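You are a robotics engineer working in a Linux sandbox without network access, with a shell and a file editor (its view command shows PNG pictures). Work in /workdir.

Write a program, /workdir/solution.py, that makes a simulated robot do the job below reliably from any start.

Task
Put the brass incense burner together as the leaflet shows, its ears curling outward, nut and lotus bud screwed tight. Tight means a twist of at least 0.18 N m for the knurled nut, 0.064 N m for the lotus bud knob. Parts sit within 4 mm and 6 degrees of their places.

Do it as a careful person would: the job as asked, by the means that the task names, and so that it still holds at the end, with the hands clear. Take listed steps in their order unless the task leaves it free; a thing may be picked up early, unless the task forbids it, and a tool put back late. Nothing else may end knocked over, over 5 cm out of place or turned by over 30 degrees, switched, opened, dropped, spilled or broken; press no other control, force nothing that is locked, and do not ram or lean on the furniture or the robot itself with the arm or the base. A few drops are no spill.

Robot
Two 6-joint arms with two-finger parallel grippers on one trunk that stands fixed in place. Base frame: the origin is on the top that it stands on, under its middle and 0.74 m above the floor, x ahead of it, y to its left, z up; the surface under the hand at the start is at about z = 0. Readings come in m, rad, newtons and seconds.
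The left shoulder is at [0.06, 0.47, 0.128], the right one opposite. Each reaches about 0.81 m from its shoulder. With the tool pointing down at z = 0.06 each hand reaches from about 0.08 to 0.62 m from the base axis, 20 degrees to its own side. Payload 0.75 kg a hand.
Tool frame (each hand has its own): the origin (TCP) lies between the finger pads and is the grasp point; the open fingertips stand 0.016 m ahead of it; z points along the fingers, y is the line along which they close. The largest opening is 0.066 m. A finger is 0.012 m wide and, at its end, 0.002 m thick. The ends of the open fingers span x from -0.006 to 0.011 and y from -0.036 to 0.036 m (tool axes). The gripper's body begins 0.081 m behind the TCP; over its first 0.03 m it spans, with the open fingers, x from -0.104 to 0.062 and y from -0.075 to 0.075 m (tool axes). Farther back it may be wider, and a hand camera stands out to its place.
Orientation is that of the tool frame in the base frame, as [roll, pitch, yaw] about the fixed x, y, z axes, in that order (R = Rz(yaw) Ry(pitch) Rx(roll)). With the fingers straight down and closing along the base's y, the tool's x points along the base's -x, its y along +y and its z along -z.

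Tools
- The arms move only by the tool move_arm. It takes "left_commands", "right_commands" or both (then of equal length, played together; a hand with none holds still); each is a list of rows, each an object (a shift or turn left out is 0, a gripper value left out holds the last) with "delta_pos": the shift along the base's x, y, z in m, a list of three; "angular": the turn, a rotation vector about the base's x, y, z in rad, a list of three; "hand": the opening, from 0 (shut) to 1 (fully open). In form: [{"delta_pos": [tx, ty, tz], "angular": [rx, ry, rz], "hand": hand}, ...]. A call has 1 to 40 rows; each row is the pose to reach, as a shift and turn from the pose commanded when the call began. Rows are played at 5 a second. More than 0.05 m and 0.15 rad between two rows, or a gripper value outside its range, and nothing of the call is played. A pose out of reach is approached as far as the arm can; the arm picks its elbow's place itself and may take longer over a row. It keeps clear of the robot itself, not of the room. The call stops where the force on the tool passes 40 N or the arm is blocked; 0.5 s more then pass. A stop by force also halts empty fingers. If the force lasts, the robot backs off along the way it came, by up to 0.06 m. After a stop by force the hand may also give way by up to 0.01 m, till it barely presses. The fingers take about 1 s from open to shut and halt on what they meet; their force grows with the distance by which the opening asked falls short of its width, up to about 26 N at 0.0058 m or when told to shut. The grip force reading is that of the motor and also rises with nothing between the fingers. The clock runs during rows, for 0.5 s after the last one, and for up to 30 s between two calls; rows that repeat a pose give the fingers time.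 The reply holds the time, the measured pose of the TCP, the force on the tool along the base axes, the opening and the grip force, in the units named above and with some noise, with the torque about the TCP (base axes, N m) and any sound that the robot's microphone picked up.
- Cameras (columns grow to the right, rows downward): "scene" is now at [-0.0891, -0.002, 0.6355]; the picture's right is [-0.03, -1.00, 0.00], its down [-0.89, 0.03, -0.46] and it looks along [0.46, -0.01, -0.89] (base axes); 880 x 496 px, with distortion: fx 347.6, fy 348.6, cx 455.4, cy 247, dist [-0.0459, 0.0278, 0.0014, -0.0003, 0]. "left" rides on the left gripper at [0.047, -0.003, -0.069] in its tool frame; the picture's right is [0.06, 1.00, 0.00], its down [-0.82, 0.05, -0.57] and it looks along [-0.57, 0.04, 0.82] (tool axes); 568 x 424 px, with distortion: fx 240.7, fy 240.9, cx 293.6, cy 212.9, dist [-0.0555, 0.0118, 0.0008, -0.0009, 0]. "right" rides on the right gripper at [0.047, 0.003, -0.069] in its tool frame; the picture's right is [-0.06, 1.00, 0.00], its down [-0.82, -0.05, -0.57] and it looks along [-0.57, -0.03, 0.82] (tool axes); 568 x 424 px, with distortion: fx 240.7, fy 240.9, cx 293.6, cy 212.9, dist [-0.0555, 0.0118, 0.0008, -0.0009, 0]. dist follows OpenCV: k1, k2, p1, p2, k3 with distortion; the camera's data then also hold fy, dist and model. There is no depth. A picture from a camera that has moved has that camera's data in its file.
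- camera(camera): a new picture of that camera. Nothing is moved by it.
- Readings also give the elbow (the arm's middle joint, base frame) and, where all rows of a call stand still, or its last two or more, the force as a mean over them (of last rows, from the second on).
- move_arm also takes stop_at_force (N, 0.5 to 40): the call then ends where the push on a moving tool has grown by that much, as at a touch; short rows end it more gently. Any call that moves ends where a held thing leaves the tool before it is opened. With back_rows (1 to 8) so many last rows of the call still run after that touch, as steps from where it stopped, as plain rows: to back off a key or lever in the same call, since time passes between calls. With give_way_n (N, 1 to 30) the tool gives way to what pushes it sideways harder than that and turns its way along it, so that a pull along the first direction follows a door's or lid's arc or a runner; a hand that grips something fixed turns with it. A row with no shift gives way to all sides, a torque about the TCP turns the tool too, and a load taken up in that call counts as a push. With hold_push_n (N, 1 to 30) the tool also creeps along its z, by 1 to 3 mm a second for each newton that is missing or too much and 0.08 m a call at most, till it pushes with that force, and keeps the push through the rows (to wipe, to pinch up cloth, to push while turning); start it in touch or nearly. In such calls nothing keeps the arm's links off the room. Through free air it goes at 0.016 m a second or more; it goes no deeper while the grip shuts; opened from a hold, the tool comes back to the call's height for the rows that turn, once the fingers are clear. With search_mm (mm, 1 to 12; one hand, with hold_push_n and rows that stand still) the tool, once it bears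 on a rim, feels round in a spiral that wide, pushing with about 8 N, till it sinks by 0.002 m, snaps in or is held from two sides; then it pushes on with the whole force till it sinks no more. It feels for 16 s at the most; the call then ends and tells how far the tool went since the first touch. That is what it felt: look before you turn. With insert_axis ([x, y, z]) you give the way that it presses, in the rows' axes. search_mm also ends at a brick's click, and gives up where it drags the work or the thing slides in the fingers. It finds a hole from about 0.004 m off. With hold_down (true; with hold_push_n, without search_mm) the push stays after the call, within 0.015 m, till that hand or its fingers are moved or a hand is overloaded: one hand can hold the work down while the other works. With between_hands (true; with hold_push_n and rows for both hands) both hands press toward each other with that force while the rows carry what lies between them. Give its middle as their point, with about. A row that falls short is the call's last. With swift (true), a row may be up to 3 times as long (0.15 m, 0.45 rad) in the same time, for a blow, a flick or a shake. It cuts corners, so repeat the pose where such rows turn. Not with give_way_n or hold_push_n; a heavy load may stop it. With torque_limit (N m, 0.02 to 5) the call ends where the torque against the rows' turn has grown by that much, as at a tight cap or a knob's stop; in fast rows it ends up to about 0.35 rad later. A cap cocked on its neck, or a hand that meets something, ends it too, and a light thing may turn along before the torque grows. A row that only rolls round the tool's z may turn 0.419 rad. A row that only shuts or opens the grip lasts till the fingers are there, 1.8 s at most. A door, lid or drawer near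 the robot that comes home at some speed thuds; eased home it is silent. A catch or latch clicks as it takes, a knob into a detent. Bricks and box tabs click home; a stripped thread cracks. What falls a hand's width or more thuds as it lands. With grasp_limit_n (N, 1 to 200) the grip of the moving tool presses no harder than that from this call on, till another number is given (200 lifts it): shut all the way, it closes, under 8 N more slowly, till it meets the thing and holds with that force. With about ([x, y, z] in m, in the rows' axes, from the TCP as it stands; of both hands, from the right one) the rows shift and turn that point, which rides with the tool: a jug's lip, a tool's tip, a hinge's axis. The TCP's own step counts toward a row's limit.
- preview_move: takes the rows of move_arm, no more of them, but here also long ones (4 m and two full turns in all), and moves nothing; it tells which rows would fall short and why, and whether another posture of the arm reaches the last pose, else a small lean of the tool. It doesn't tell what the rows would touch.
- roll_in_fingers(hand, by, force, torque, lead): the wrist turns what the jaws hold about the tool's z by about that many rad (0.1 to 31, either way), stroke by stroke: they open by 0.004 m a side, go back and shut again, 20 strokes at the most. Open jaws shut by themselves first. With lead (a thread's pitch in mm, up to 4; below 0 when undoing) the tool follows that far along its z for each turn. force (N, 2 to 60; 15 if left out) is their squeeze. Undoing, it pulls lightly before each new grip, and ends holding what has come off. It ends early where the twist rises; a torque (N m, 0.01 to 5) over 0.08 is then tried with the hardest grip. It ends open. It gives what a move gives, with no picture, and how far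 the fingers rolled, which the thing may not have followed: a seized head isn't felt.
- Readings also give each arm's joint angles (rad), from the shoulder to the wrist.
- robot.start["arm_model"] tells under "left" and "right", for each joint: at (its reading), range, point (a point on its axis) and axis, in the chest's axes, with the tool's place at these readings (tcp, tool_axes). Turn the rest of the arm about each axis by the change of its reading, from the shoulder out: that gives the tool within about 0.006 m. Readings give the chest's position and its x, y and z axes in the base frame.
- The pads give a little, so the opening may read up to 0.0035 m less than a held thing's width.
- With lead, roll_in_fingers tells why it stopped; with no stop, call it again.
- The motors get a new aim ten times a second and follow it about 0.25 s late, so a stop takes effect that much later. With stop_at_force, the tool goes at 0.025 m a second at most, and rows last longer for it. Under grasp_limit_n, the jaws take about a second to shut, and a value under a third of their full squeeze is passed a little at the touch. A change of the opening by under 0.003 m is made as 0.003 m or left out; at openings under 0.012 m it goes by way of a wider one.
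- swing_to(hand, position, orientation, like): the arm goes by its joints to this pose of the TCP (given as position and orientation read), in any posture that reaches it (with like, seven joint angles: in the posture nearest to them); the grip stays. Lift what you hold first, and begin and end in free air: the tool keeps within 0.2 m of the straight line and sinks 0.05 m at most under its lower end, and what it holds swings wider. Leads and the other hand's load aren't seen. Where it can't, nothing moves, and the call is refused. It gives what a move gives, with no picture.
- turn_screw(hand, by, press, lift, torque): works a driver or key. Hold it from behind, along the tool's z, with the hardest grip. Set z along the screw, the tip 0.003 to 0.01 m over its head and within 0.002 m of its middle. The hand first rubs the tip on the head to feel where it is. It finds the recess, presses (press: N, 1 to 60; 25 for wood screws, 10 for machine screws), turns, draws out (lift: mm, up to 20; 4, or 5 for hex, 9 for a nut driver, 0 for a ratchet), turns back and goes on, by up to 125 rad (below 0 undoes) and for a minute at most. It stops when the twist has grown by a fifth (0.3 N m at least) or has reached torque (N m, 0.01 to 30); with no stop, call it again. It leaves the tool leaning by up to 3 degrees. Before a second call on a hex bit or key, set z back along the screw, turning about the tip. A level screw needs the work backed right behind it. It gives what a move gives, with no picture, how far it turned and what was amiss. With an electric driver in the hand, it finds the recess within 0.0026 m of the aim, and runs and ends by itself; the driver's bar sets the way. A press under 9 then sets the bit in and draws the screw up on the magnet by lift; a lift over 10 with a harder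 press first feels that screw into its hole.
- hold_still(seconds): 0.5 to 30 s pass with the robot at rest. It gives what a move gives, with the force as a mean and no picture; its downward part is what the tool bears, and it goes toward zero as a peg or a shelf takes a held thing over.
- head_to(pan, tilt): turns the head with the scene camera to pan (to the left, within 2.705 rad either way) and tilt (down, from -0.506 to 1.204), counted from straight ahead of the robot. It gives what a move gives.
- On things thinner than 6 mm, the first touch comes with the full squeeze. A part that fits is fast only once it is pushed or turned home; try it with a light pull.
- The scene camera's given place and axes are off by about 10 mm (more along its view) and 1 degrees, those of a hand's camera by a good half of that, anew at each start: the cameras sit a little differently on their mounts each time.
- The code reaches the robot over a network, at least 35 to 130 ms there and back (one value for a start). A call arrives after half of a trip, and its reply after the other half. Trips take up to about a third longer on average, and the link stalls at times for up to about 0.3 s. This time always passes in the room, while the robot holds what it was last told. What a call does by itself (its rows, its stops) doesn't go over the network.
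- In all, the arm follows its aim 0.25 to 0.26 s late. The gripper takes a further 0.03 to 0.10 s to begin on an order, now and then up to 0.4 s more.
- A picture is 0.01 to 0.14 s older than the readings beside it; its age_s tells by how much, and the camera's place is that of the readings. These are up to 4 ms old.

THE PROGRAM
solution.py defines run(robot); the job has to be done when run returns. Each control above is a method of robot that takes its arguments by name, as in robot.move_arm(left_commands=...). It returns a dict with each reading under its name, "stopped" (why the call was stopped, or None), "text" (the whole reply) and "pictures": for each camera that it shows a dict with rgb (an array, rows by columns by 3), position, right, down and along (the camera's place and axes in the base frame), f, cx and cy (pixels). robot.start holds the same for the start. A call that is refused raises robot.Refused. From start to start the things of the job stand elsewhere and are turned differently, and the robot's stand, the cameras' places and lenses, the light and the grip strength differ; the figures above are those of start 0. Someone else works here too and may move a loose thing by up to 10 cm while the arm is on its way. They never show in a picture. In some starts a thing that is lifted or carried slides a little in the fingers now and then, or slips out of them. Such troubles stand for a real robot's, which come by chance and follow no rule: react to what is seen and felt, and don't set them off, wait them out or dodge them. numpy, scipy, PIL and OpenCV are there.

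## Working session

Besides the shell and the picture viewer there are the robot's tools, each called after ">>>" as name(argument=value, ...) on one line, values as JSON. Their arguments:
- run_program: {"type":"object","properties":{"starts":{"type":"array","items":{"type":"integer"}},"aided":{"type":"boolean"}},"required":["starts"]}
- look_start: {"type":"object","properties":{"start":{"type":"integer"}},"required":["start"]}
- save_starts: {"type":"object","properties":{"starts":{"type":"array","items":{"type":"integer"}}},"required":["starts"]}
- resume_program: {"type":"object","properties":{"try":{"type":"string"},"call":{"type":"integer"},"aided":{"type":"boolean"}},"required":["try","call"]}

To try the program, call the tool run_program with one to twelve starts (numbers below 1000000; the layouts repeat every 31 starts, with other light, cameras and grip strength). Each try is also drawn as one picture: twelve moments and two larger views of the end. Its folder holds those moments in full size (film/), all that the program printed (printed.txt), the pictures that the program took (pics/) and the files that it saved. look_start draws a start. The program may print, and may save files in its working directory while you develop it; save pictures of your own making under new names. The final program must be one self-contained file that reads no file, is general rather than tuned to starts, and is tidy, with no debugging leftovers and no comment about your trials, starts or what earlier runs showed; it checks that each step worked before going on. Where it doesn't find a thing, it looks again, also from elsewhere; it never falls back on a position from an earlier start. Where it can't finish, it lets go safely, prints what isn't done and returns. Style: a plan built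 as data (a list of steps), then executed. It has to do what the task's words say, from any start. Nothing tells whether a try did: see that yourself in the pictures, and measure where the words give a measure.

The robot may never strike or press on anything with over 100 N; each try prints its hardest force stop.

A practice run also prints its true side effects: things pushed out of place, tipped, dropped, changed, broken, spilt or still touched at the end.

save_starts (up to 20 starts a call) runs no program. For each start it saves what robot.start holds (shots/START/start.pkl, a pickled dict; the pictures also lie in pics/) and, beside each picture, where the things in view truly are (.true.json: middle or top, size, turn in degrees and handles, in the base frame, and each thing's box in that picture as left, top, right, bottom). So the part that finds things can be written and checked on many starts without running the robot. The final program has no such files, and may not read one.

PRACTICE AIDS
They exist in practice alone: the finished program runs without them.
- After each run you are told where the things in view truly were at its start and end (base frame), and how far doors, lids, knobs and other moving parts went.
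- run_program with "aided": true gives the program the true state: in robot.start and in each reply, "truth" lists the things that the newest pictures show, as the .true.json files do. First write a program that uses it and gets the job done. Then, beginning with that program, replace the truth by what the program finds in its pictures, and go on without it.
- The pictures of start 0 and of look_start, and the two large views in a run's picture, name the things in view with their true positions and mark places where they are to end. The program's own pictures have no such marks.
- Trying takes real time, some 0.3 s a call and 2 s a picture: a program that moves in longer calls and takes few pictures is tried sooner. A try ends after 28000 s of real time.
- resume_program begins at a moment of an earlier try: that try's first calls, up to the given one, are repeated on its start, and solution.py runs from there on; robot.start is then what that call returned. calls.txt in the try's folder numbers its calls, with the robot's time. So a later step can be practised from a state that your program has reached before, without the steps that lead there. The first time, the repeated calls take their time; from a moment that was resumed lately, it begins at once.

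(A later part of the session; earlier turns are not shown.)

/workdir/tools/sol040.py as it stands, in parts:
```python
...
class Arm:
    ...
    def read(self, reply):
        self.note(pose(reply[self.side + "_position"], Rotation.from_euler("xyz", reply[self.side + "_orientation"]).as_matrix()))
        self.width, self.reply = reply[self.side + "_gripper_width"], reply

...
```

View /tmp/o1.png

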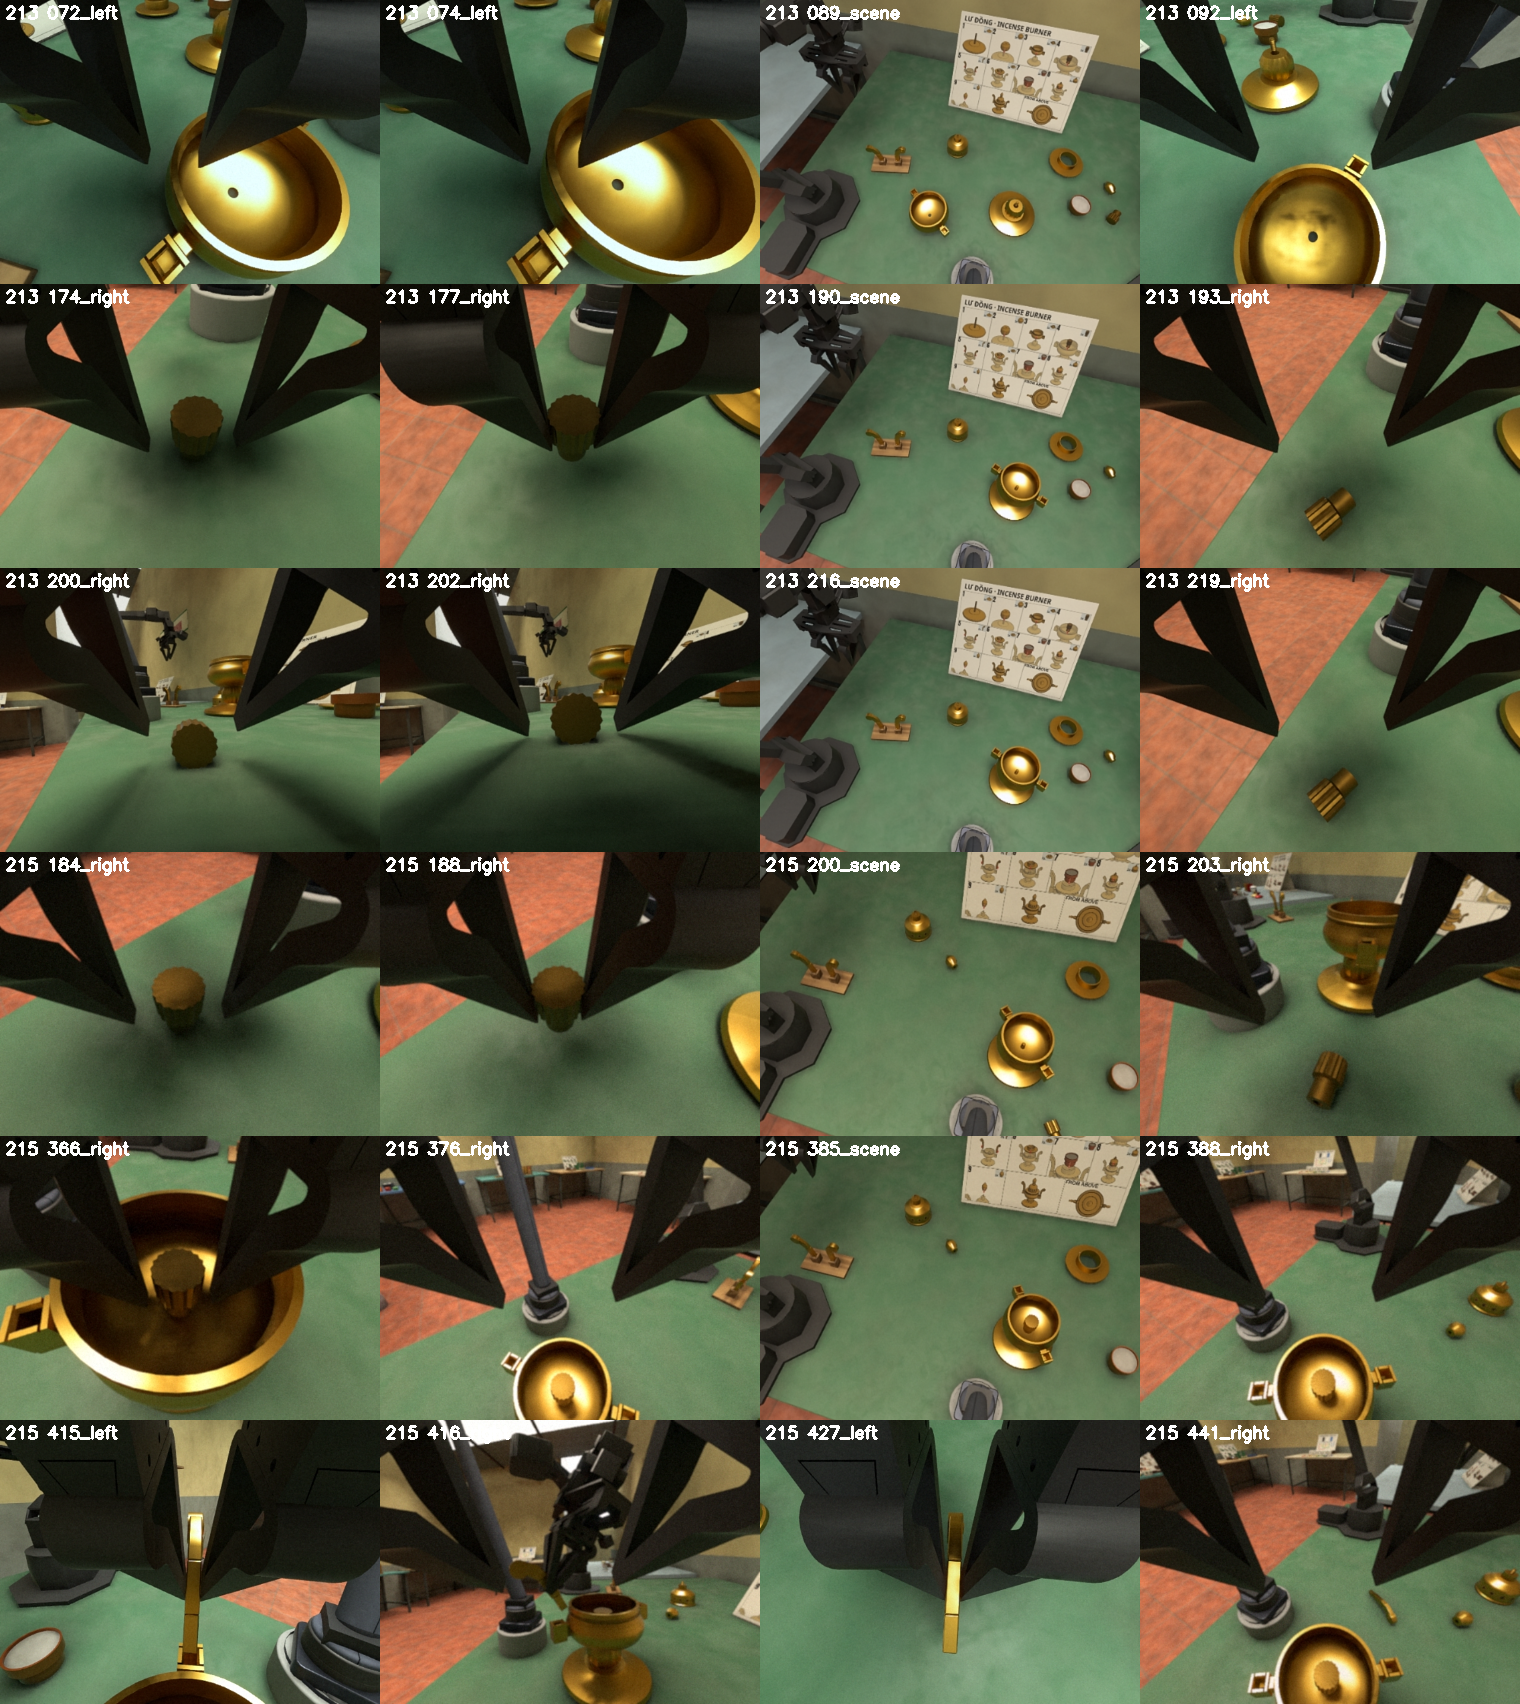

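View /tmp/o2.png

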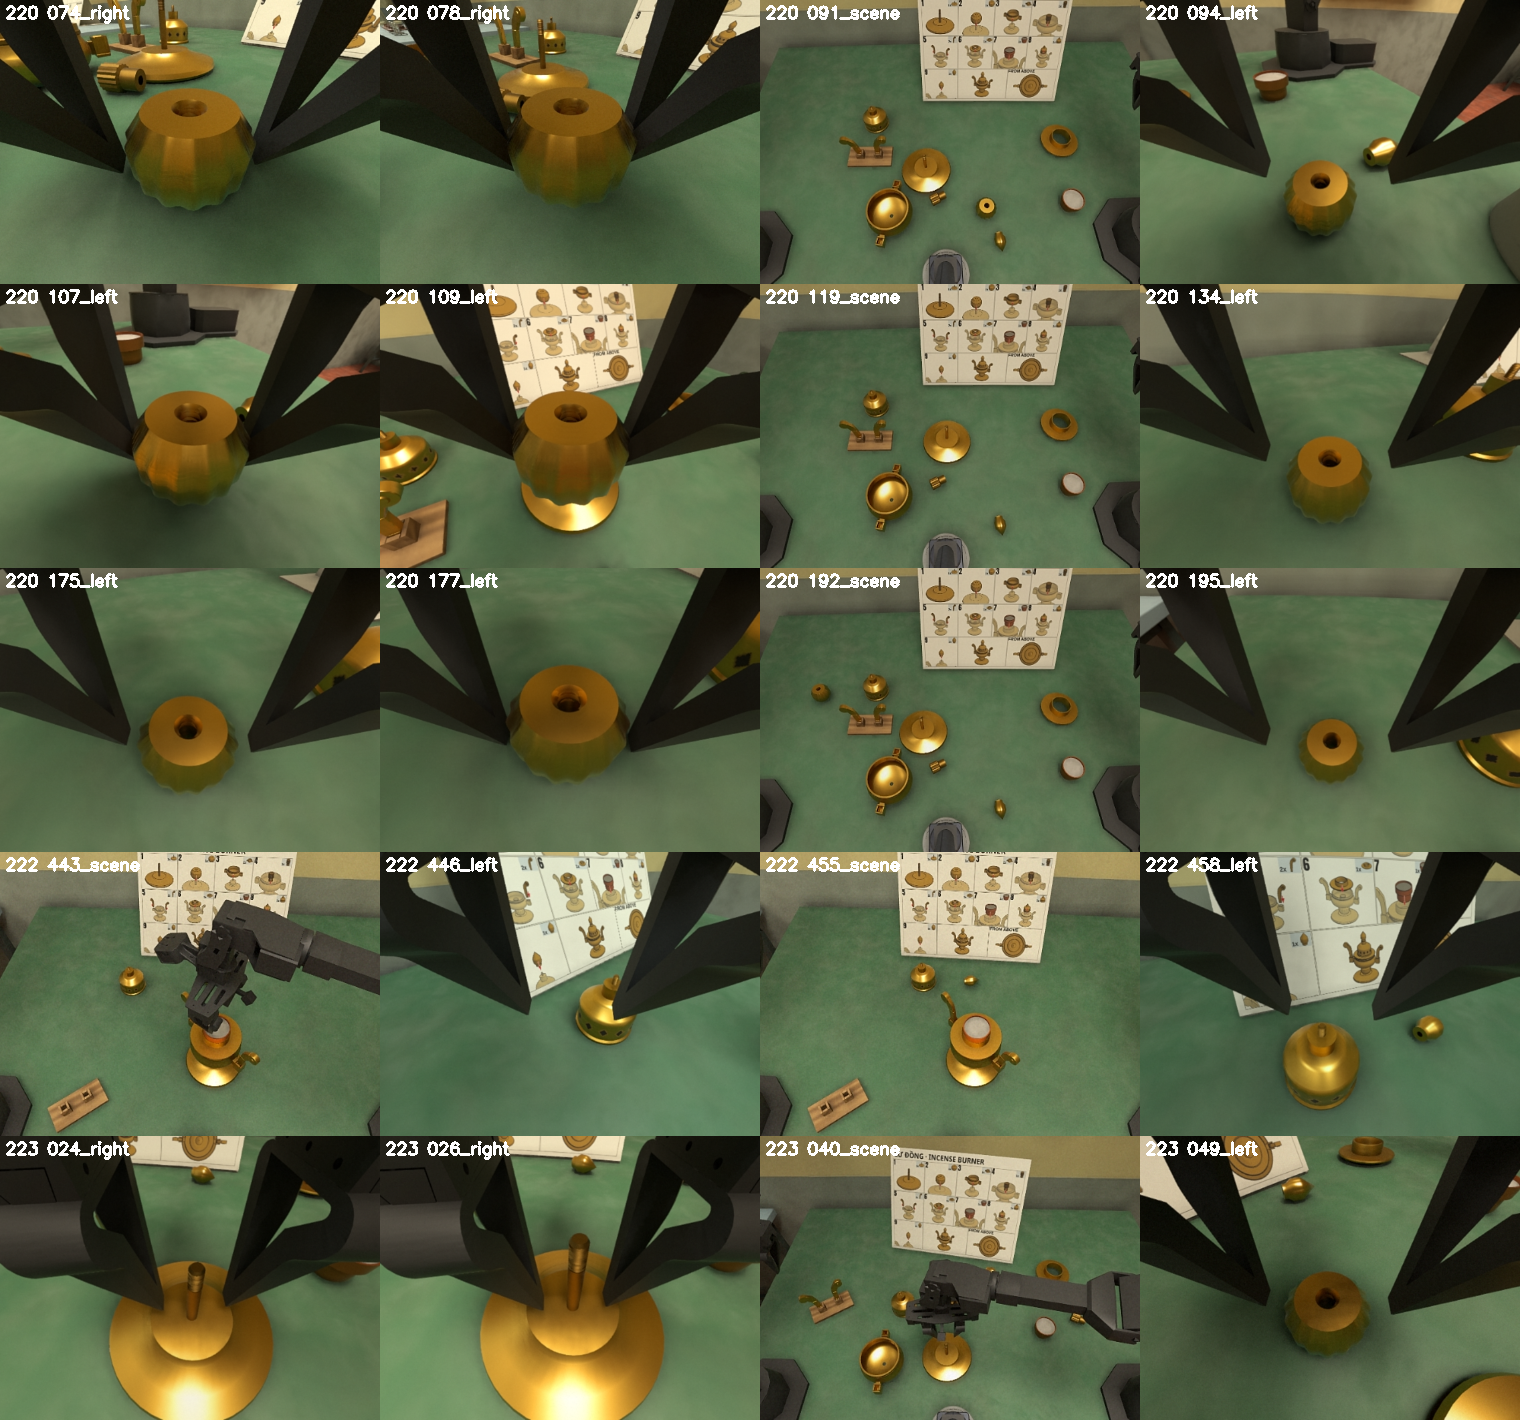

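```bash
cd /workdir && md5sum solution.py tools/sol040.py && wc -l solution.py && python3 -c "import ast;ast.parse(open('solution.py').read());print('parses')" && grep -n -i -E "open\(|pickle|truth|imwrite|\.save\(|start [0-9]|run 0|trial|debug|TODO" solution.py | head -20; ls; ls -d */ | head -50
```

```text
80b722a52667b8ceac671c15adffca5f  solution.py
80b722a52667b8ceac671c15adffca5f  tools/sol040.py
2346 solution.py
parses
417:    def is_open(self, pixels):
512:        shown = self.view.is_open(pixels)
1538:        return (view.is_open(view.pixels(points)) * (screen.last_hit(points, unit(view.eye - points)) < 0)).sum()
__pycache__
pics
runs
shots
solution.py
src
start0
tools
view
__pycache__/
pics/
runs/
shots/
src/
start0/
tools/
view/
```

```bash
cd /workdir && find . -maxdepth 3 -type d -name "*040*" | head -30
```

```text
./runs/040_start217
./runs/040_start214
./runs/040_start218
./runs/040_start220
./runs/040_start219
./runs/040_start221
./runs/040_start215
./runs/040_start216
./runs/040_start222
./runs/040_start208
./runs/040_start223
./runs/040_start213
```

```bash
cd /workdir && ls runs/040_start213 && for s in 208 213 214 215 216 217 218 219 220 221 222 223; do echo "== $s"; tail -n 25 runs/040_start$s/printed.txt | cut -c1-200; done
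```

```text
calls.txt
film
film.png
pics
printed.txt
solution.py
== 208
The burner is put together, with nut and bud tight.
== 213
The burner is put together, with nut and bud tight.
== 214
The burner is put together, with nut and bud tight.
== 215
The burner is put together, with nut and bud tight.
== 216
The burner is put together, with nut and bud tight.
== 217
The burner is put together, with nut and bud tight.
== 218
The burner is put together, with nut and bud tight.
== 219
The burner is put together, with nut and bud tight.
== 220
The burner is put together, with nut and bud tight.
== 221
The burner is put together, with nut and bud tight.
== 222
The burner is put together, with nut and bud tight.
== 223
The burner is put together, with nut and bud tight.
```

View /workdir/runs/040_start213/film.png

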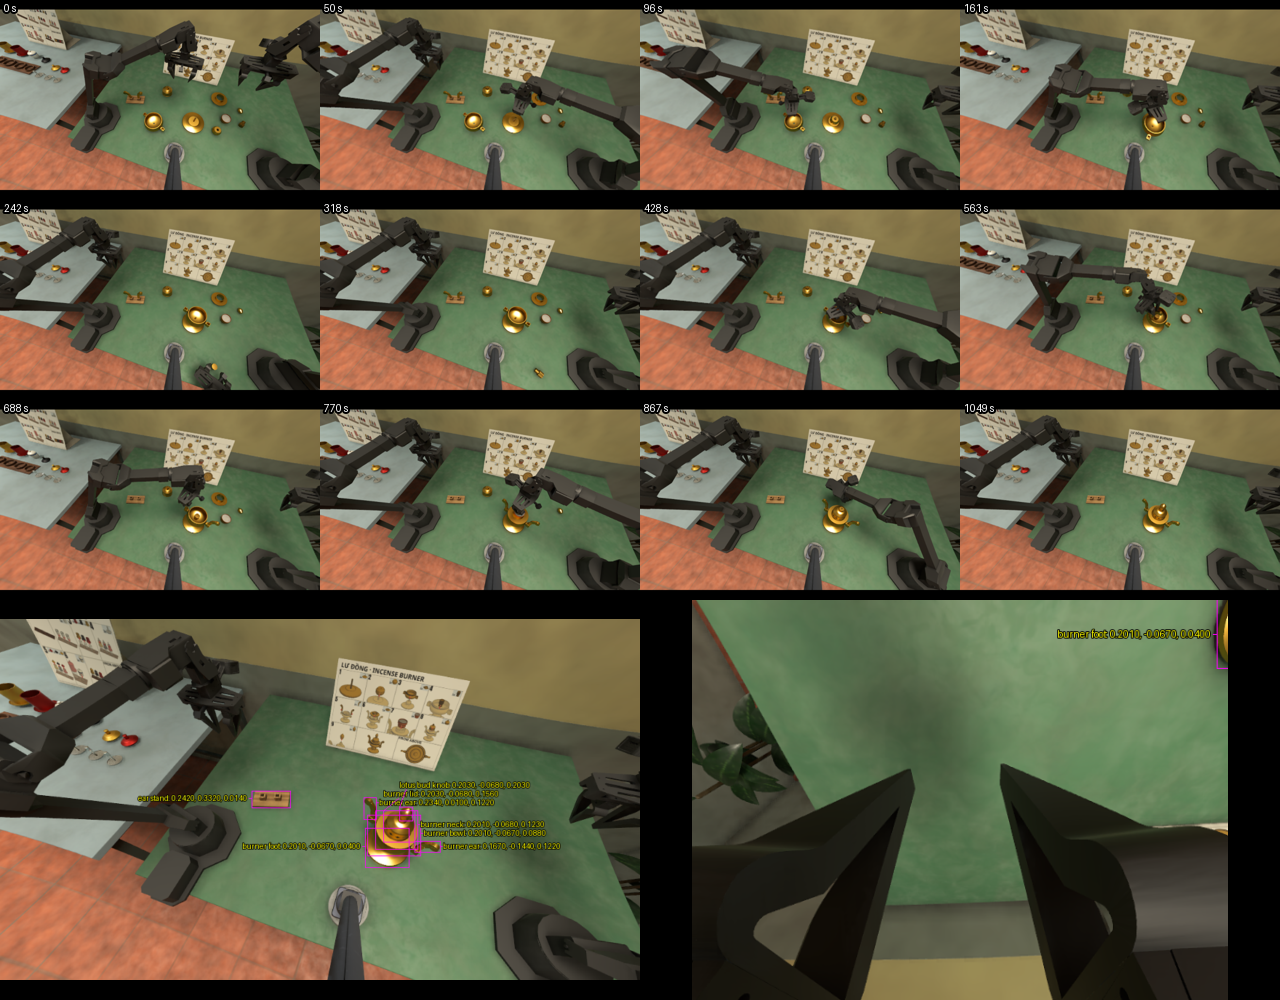

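```bash
cd /workdir; for s in 208 213 214 215 216 217 218 219 220 221 222 223; do echo "== $s"; grep -n "roll_in_fingers" runs/040_start$s/calls.txt | cut -c1-260; done
```

```text
== 208
== 213
== 214
== 215
== 216
== 217
== 218
== 219
== 220
== 221
== 222
== 223
```

```bash
cd /workdir && sed -n 1,6p runs/040_start214/calls.txt | cut -c1-300; echo ...; grep -n -i "torque" runs/040_start214/calls.txt | cut -c1-300 | head -40; echo; grep -n -i -E "torque_limit|TIGHT|twist" solution.py | head -40
```

```text
1 0.8 s swing_to
2 0.9 s camera
3 4.9 s move_arm
4 5.0 s camera
5 6.1 s swing_to
6 6.2 s camera
...

1:"""Assembles the brass incense burner: finds the parts, fits them by sight and touch, screws them tight."""
967:    def twist(self, to, step=0.4, **options):
1183:def tight_cost(room):
1252:            cost[ok] += tight_cost(arm_clearance(arm, postures[0, ok], opening[grip[ok]], *obstacles))
1304:            costs.append((posture_cost(postures) + tight_cost(hand_room)).max(1) + own[:, None] + lane_costs)
1318:                 + tight_cost(arm_clearance(arm, postures[0], openings, self.columns, self.burner))
1333:        cost = tight_cost(room - 6 * MM) + abs(spots[:, 1]) + 10 * np.maximum(0.08 - room, 0)
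1550:            costs.append(posture_cost(postures) + tight_cost(room - 0.015) + 3 * (tools[:, :3, 0] @ across) ** 2
1568:        costs = (posture_cost(postures) + tight_cost(arm_clearance(arm, postures, FULL_OPENING, self.in_way_of(arm)) - 0.01)
1775:    A threaded part also has the length of its thread (mm), the twist that makes it tight, and the push (N)
1838:        costs[1:] += tight_cost(room[room > 0.012]) + HOP_COST + 10 * np.linalg.norm(spots[1:] - here, axis=1)
2095:        best = np.argmin(0.3 * (posture_cost(postures) + tight_cost(room + 0.005)).max(0)
2194:        arm.twist(to, row, torque_limit=limit or 0.04 + 0.4 * step.torque, **pressing)
2204:        arm.twist(angle)
2235:        """Puts a part on its thread, runs it down with long strokes and tightens it."""
2246:                if self.tighten(arm, step, max(low, min(high - 0.9, -0.5))):
2249:        raise Trouble(f"the {step.part} does not get tight")
2251:    def tighten(self, arm, step, angle):
2252:        """Twists with the hardest grip, pressing so that what lies below holds still, till the twist is met twice."""
2341:        print("The burner is put together, with nut and bud tight.")
```

```bash
cd /workdir && sed -n 1770,1805p solution.py; echo ...; sed -n 2185,2346p solution.py
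```

```text
@dataclass
class Step:
    """A part goes on a support: where, how deep it slides in (mm), with what play, and what shows the place.
    A threaded part also has the length of its thread (mm), the twist that makes it tight, and the push (N)
    that keeps its support from turning along. A flat part, which its own hand sees edge on, is watched by the other."""
    part: str
    support: str = ""
    seats: tuple = ()
    depth: float = 0.0
    play: float = 0.0
    marks: tuple = ()
    thread: float = 0.0
    torque: float = 0.0
    push: int = 0
    watched: bool = False

    @property
    def lift(self):
        return (self.depth + 25) * MM


class Work(World):
    """The skills: choosing the site, taking, setting down, fitting and screwing."""

    def begin(self, _):
        for arm in self.arms:
            arm.restate()
            self.calibrate(arm)
            self.park(arm)
            self.calibrate(arm)
        self.missing = [self.things[name] for name in LARGE + SMALL]
        self.find()
        for arm in self.arms:
            self.take_bearings(arm)
...
        return (max(blocked[blocked < arm.posture[5] - 0.15] + 0.15, default=-2.7),
                min(blocked[blocked > arm.posture[5] + 0.15] - 0.15, default=2.7))

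    def stroke(self, arm, step, to, push, row=0.4, limit=None):
        """Presses on a gripped part, turns it along its thread and lets go. Tells whether it met the torque limit."""
        thing, start, width = self.things[step.part], arm.reading[5], arm.width
        pressing = {"hold_push_n": push} if push else {}
        if push:
            arm.send([arm.command] * (2 + push), **pressing)
        arm.twist(to, row, torque_limit=limit or 0.04 + 0.4 * step.torque, **pressing)
        met = "torque" in (arm.reply["stopped"] or "") and abs(arm.width - width) < 1.8 * MM
        thing.local = shifted(thing.local, -THREAD_PITCH * UP * (arm.reading[5] - start) / (2 * np.pi))
        arm.restate()
        arm.open_to(SCREW_OPENING)
        return met

    def regrip(self, arm, step, angle, squeeze):
        """Turns the open hand back, looks, and takes the part again. Returns how far it still stands out."""
        thing, marks = self.things[step.part], [self.things[name] for name in step.marks]
        arm.twist(angle)
        self.belief.loosen(thing.root.slot, spread([1, 1, 0], [0, 0, 5]))
        self.belief.loosen(thing.slot, spread([0, 0, 0.7], 0))
        self.look(arm, *marks, thing)
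        tool = thing.parent.frame @ pose(thing.local[:3, 3]) @ thing.kind.grips[0].frame
        tool = tool @ pose(rotation=about(2, heading(inverse(tool) @ arm.frame)))
        if np.linalg.norm((arm.frame - tool)[:3, 3] * [1, 1, 0.4]) > 1.2 * MM:
            arm.settle(tool, 1.2 * MM)
            arm.ease()
        arm.open_to(0, grasp_limit_n=squeeze)
        if abs(arm.width - thing.kind.grips[0].width) > 0.005:
            thing.seated = False
            raise self.lose(thing)
        return (thing.local - step.seats[0])[2, 3]

    def hand_on(self, step):
        """The arm whose open hand is round a threaded part; one is brought there if need be."""
        thing = self.things[step.part]
        for arm in self.arms:
            if np.linalg.norm(arm.frame[:3, 3] - thing.middle) < 0.025:
                return arm
        planner = self.planner(thing)
        ways = planner.options(thing.frame[None], on_burner=True, upright=True)
        if not len(ways.cost):
            raise Trouble(f"no hand gets at the {thing.name}")
        arm, grip = planner.holds[ways.hold[ways.cost.argmin()]]
        held = inverse(thing.frame) @ ways.frame[ways.cost.argmin()] @ grip.frame
        self.reach_for(arm, thing, held, SCREW_OPENING, [self.things[step.marks[0]]])
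        return arm

    def screw(self, step):
        """Puts a part on its thread, runs it down with long strokes and tightens it."""
        self.put_on(step)
        arm = self.hand_on(step)
        low, high = self.sweep(arm)
        push, squeeze = (3, 200) if step.push > 3 else (0, 16)
        spare = 2
        for _ in range(24):
            gap_left = self.regrip(arm, step, low, squeeze)
            met = self.stroke(arm, step, high, push)
            spare -= gap_left < 0.7 * MM
            if met and gap_left < 2.5 * MM or spare < 0:
                if self.tighten(arm, step, max(low, min(high - 0.9, -0.5))):
                    return self.withdraw(arm)
                spare = 1
        raise Trouble(f"the {step.part} does not get tight")

    def tighten(self, arm, step, angle):
        """Twists with the hardest grip, pressing so that what lies below holds still, till the twist is met twice."""
        met = 0
        for share in (1, 1, 0.85, 0.7, 0.7):
            self.regrip(arm, step, angle, 200)
            push, limit = int(step.push * np.sqrt(share)), share * (1.5 * step.torque + 0.05)
            met += self.stroke(arm, step, angle + 0.8, push, 0.025, limit)
            if met == 2:
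                return True
        return False

    # ------------------------------------------------------------ when something goes wrong

    def back_out(self):
        """Frees both hands, upward, and notes what they have lost."""
        for arm in self.arms:
            arm.ease()
            if arm.load and self.has_slipped_out(arm):
                thing = self.detach(arm)
                thing.local = shifted(thing.local, -thing.solid.corners[:, 2].min() * UP)
                self.lose(thing)
            if not arm.load:
                arm.open_to(max(arm.width, SCREW_OPENING))
            if not self.is_parked(arm):
                rises = [shifted(arm.frame, rise * UP) for rise in (0.07, 0.05, 0.03)]
                arm.line(next((tool for tool in rises if arm.reaches(arm.backward(tool))), arm.frame), 0.01, free=False)
            arm.restate()

    def perform(self, action, step):
        """Does one step, and after a mishap gets its bearings and tries again."""
        trouble, searches = None, 0
        for attempt in range(10):
            try:
                if trouble:
                    self.back_out()
                    searches += 1
                    self.find()
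                    searches = 0
                if attempt % 3 == 2:
                    self.empty_hands()
                return action(self, step)
            except (Trouble, self.robot.Refused, ValueError, cv2.error) as reason:
                trouble = reason
            if searches == 2:
                break
        raise Trouble(str(trouble))

    def finish(self, _):
        """Puts down whatever is still held, and takes both hands away."""
        self.back_out()
        self.empty_hands()
        for arm in self.arms:
            self.park(arm)

# ---------------------------------------------------------------- the plan

def above(height, yaws=(0,)):
    return [pose(height * MM * UP, about(2, yaw)) for yaw in yaws]


ON_ROD = 60 * MM * UP
IN_BOWL = [side @ pose([SOCKET_RADIUS * MM, 0, 19 * MM]) for side in (np.eye(4), HALF_TURN)]
PLAN = [
    (Work.begin, Step("parts")),
    (Work.set_out, Step("foot")),
    (Work.put_on_bare_foot, Step("stem", "foot", above(24), 56, 1.5, ("foot",))),
    *[(Work.clear_away, Step(part)) for part in ("nut", "bud", "cup", "lid", "neck")],
    (Work.put_on, Step("bowl", "foot", above(60, np.arange(12) * np.pi / 12), 20, 0.4, ("foot", "stem"))),
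    (Work.screw, Step("nut", "foot", above(63.5), 16.5, 0.3, ("bowl",), thread=8.5, torque=0.18, push=3)),
    (Work.put_in_socket, Step("first ear", "bowl", IN_BOWL, 20.6, 0.5, ("bowl",), watched=True)),
    (Work.put_in_socket, Step("second ear", "bowl", IN_BOWL, 20.6, 0.5, ("bowl",), watched=True)),
    (Work.put_on, Step("neck", "bowl", above(49.6), 6.4, 1.2, ("bowl",))),
    (Work.put_on, Step("cup", "neck", above(6), 22, 1.0, ("neck",))),
    (Work.put_on, Step("lid", "neck", above(10.5), 31.5, 1.2, ("neck", "cup"))),
    (Work.screw, Step("bud", "lid", above(61.6), 11.4, 0.3, ("lid",), thread=7, torque=0.064, push=9)),
]
MAY_BE_LEFT_OUT = (Work.set_out, Work.clear_away)


def run(robot):
    work = Work(robot)
    for done, (action, step) in enumerate(PLAN):
        try:
            work.perform(action, step)
        except Trouble as reason:
            if action not in MAY_BE_LEFT_OUT:
                left = [step.part for _, step in PLAN[done:] if step.support]
                print(f"Stopped: {reason}. Not done: {', '.join(left)}.")
                break
    else:
        print("The burner is put together, with nut and bud tight.")
    try:
        work.missing.clear()
        work.perform(Work.finish, None)
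    except Trouble as reason:
        print(f"The hands are not clear: {reason}.")
```

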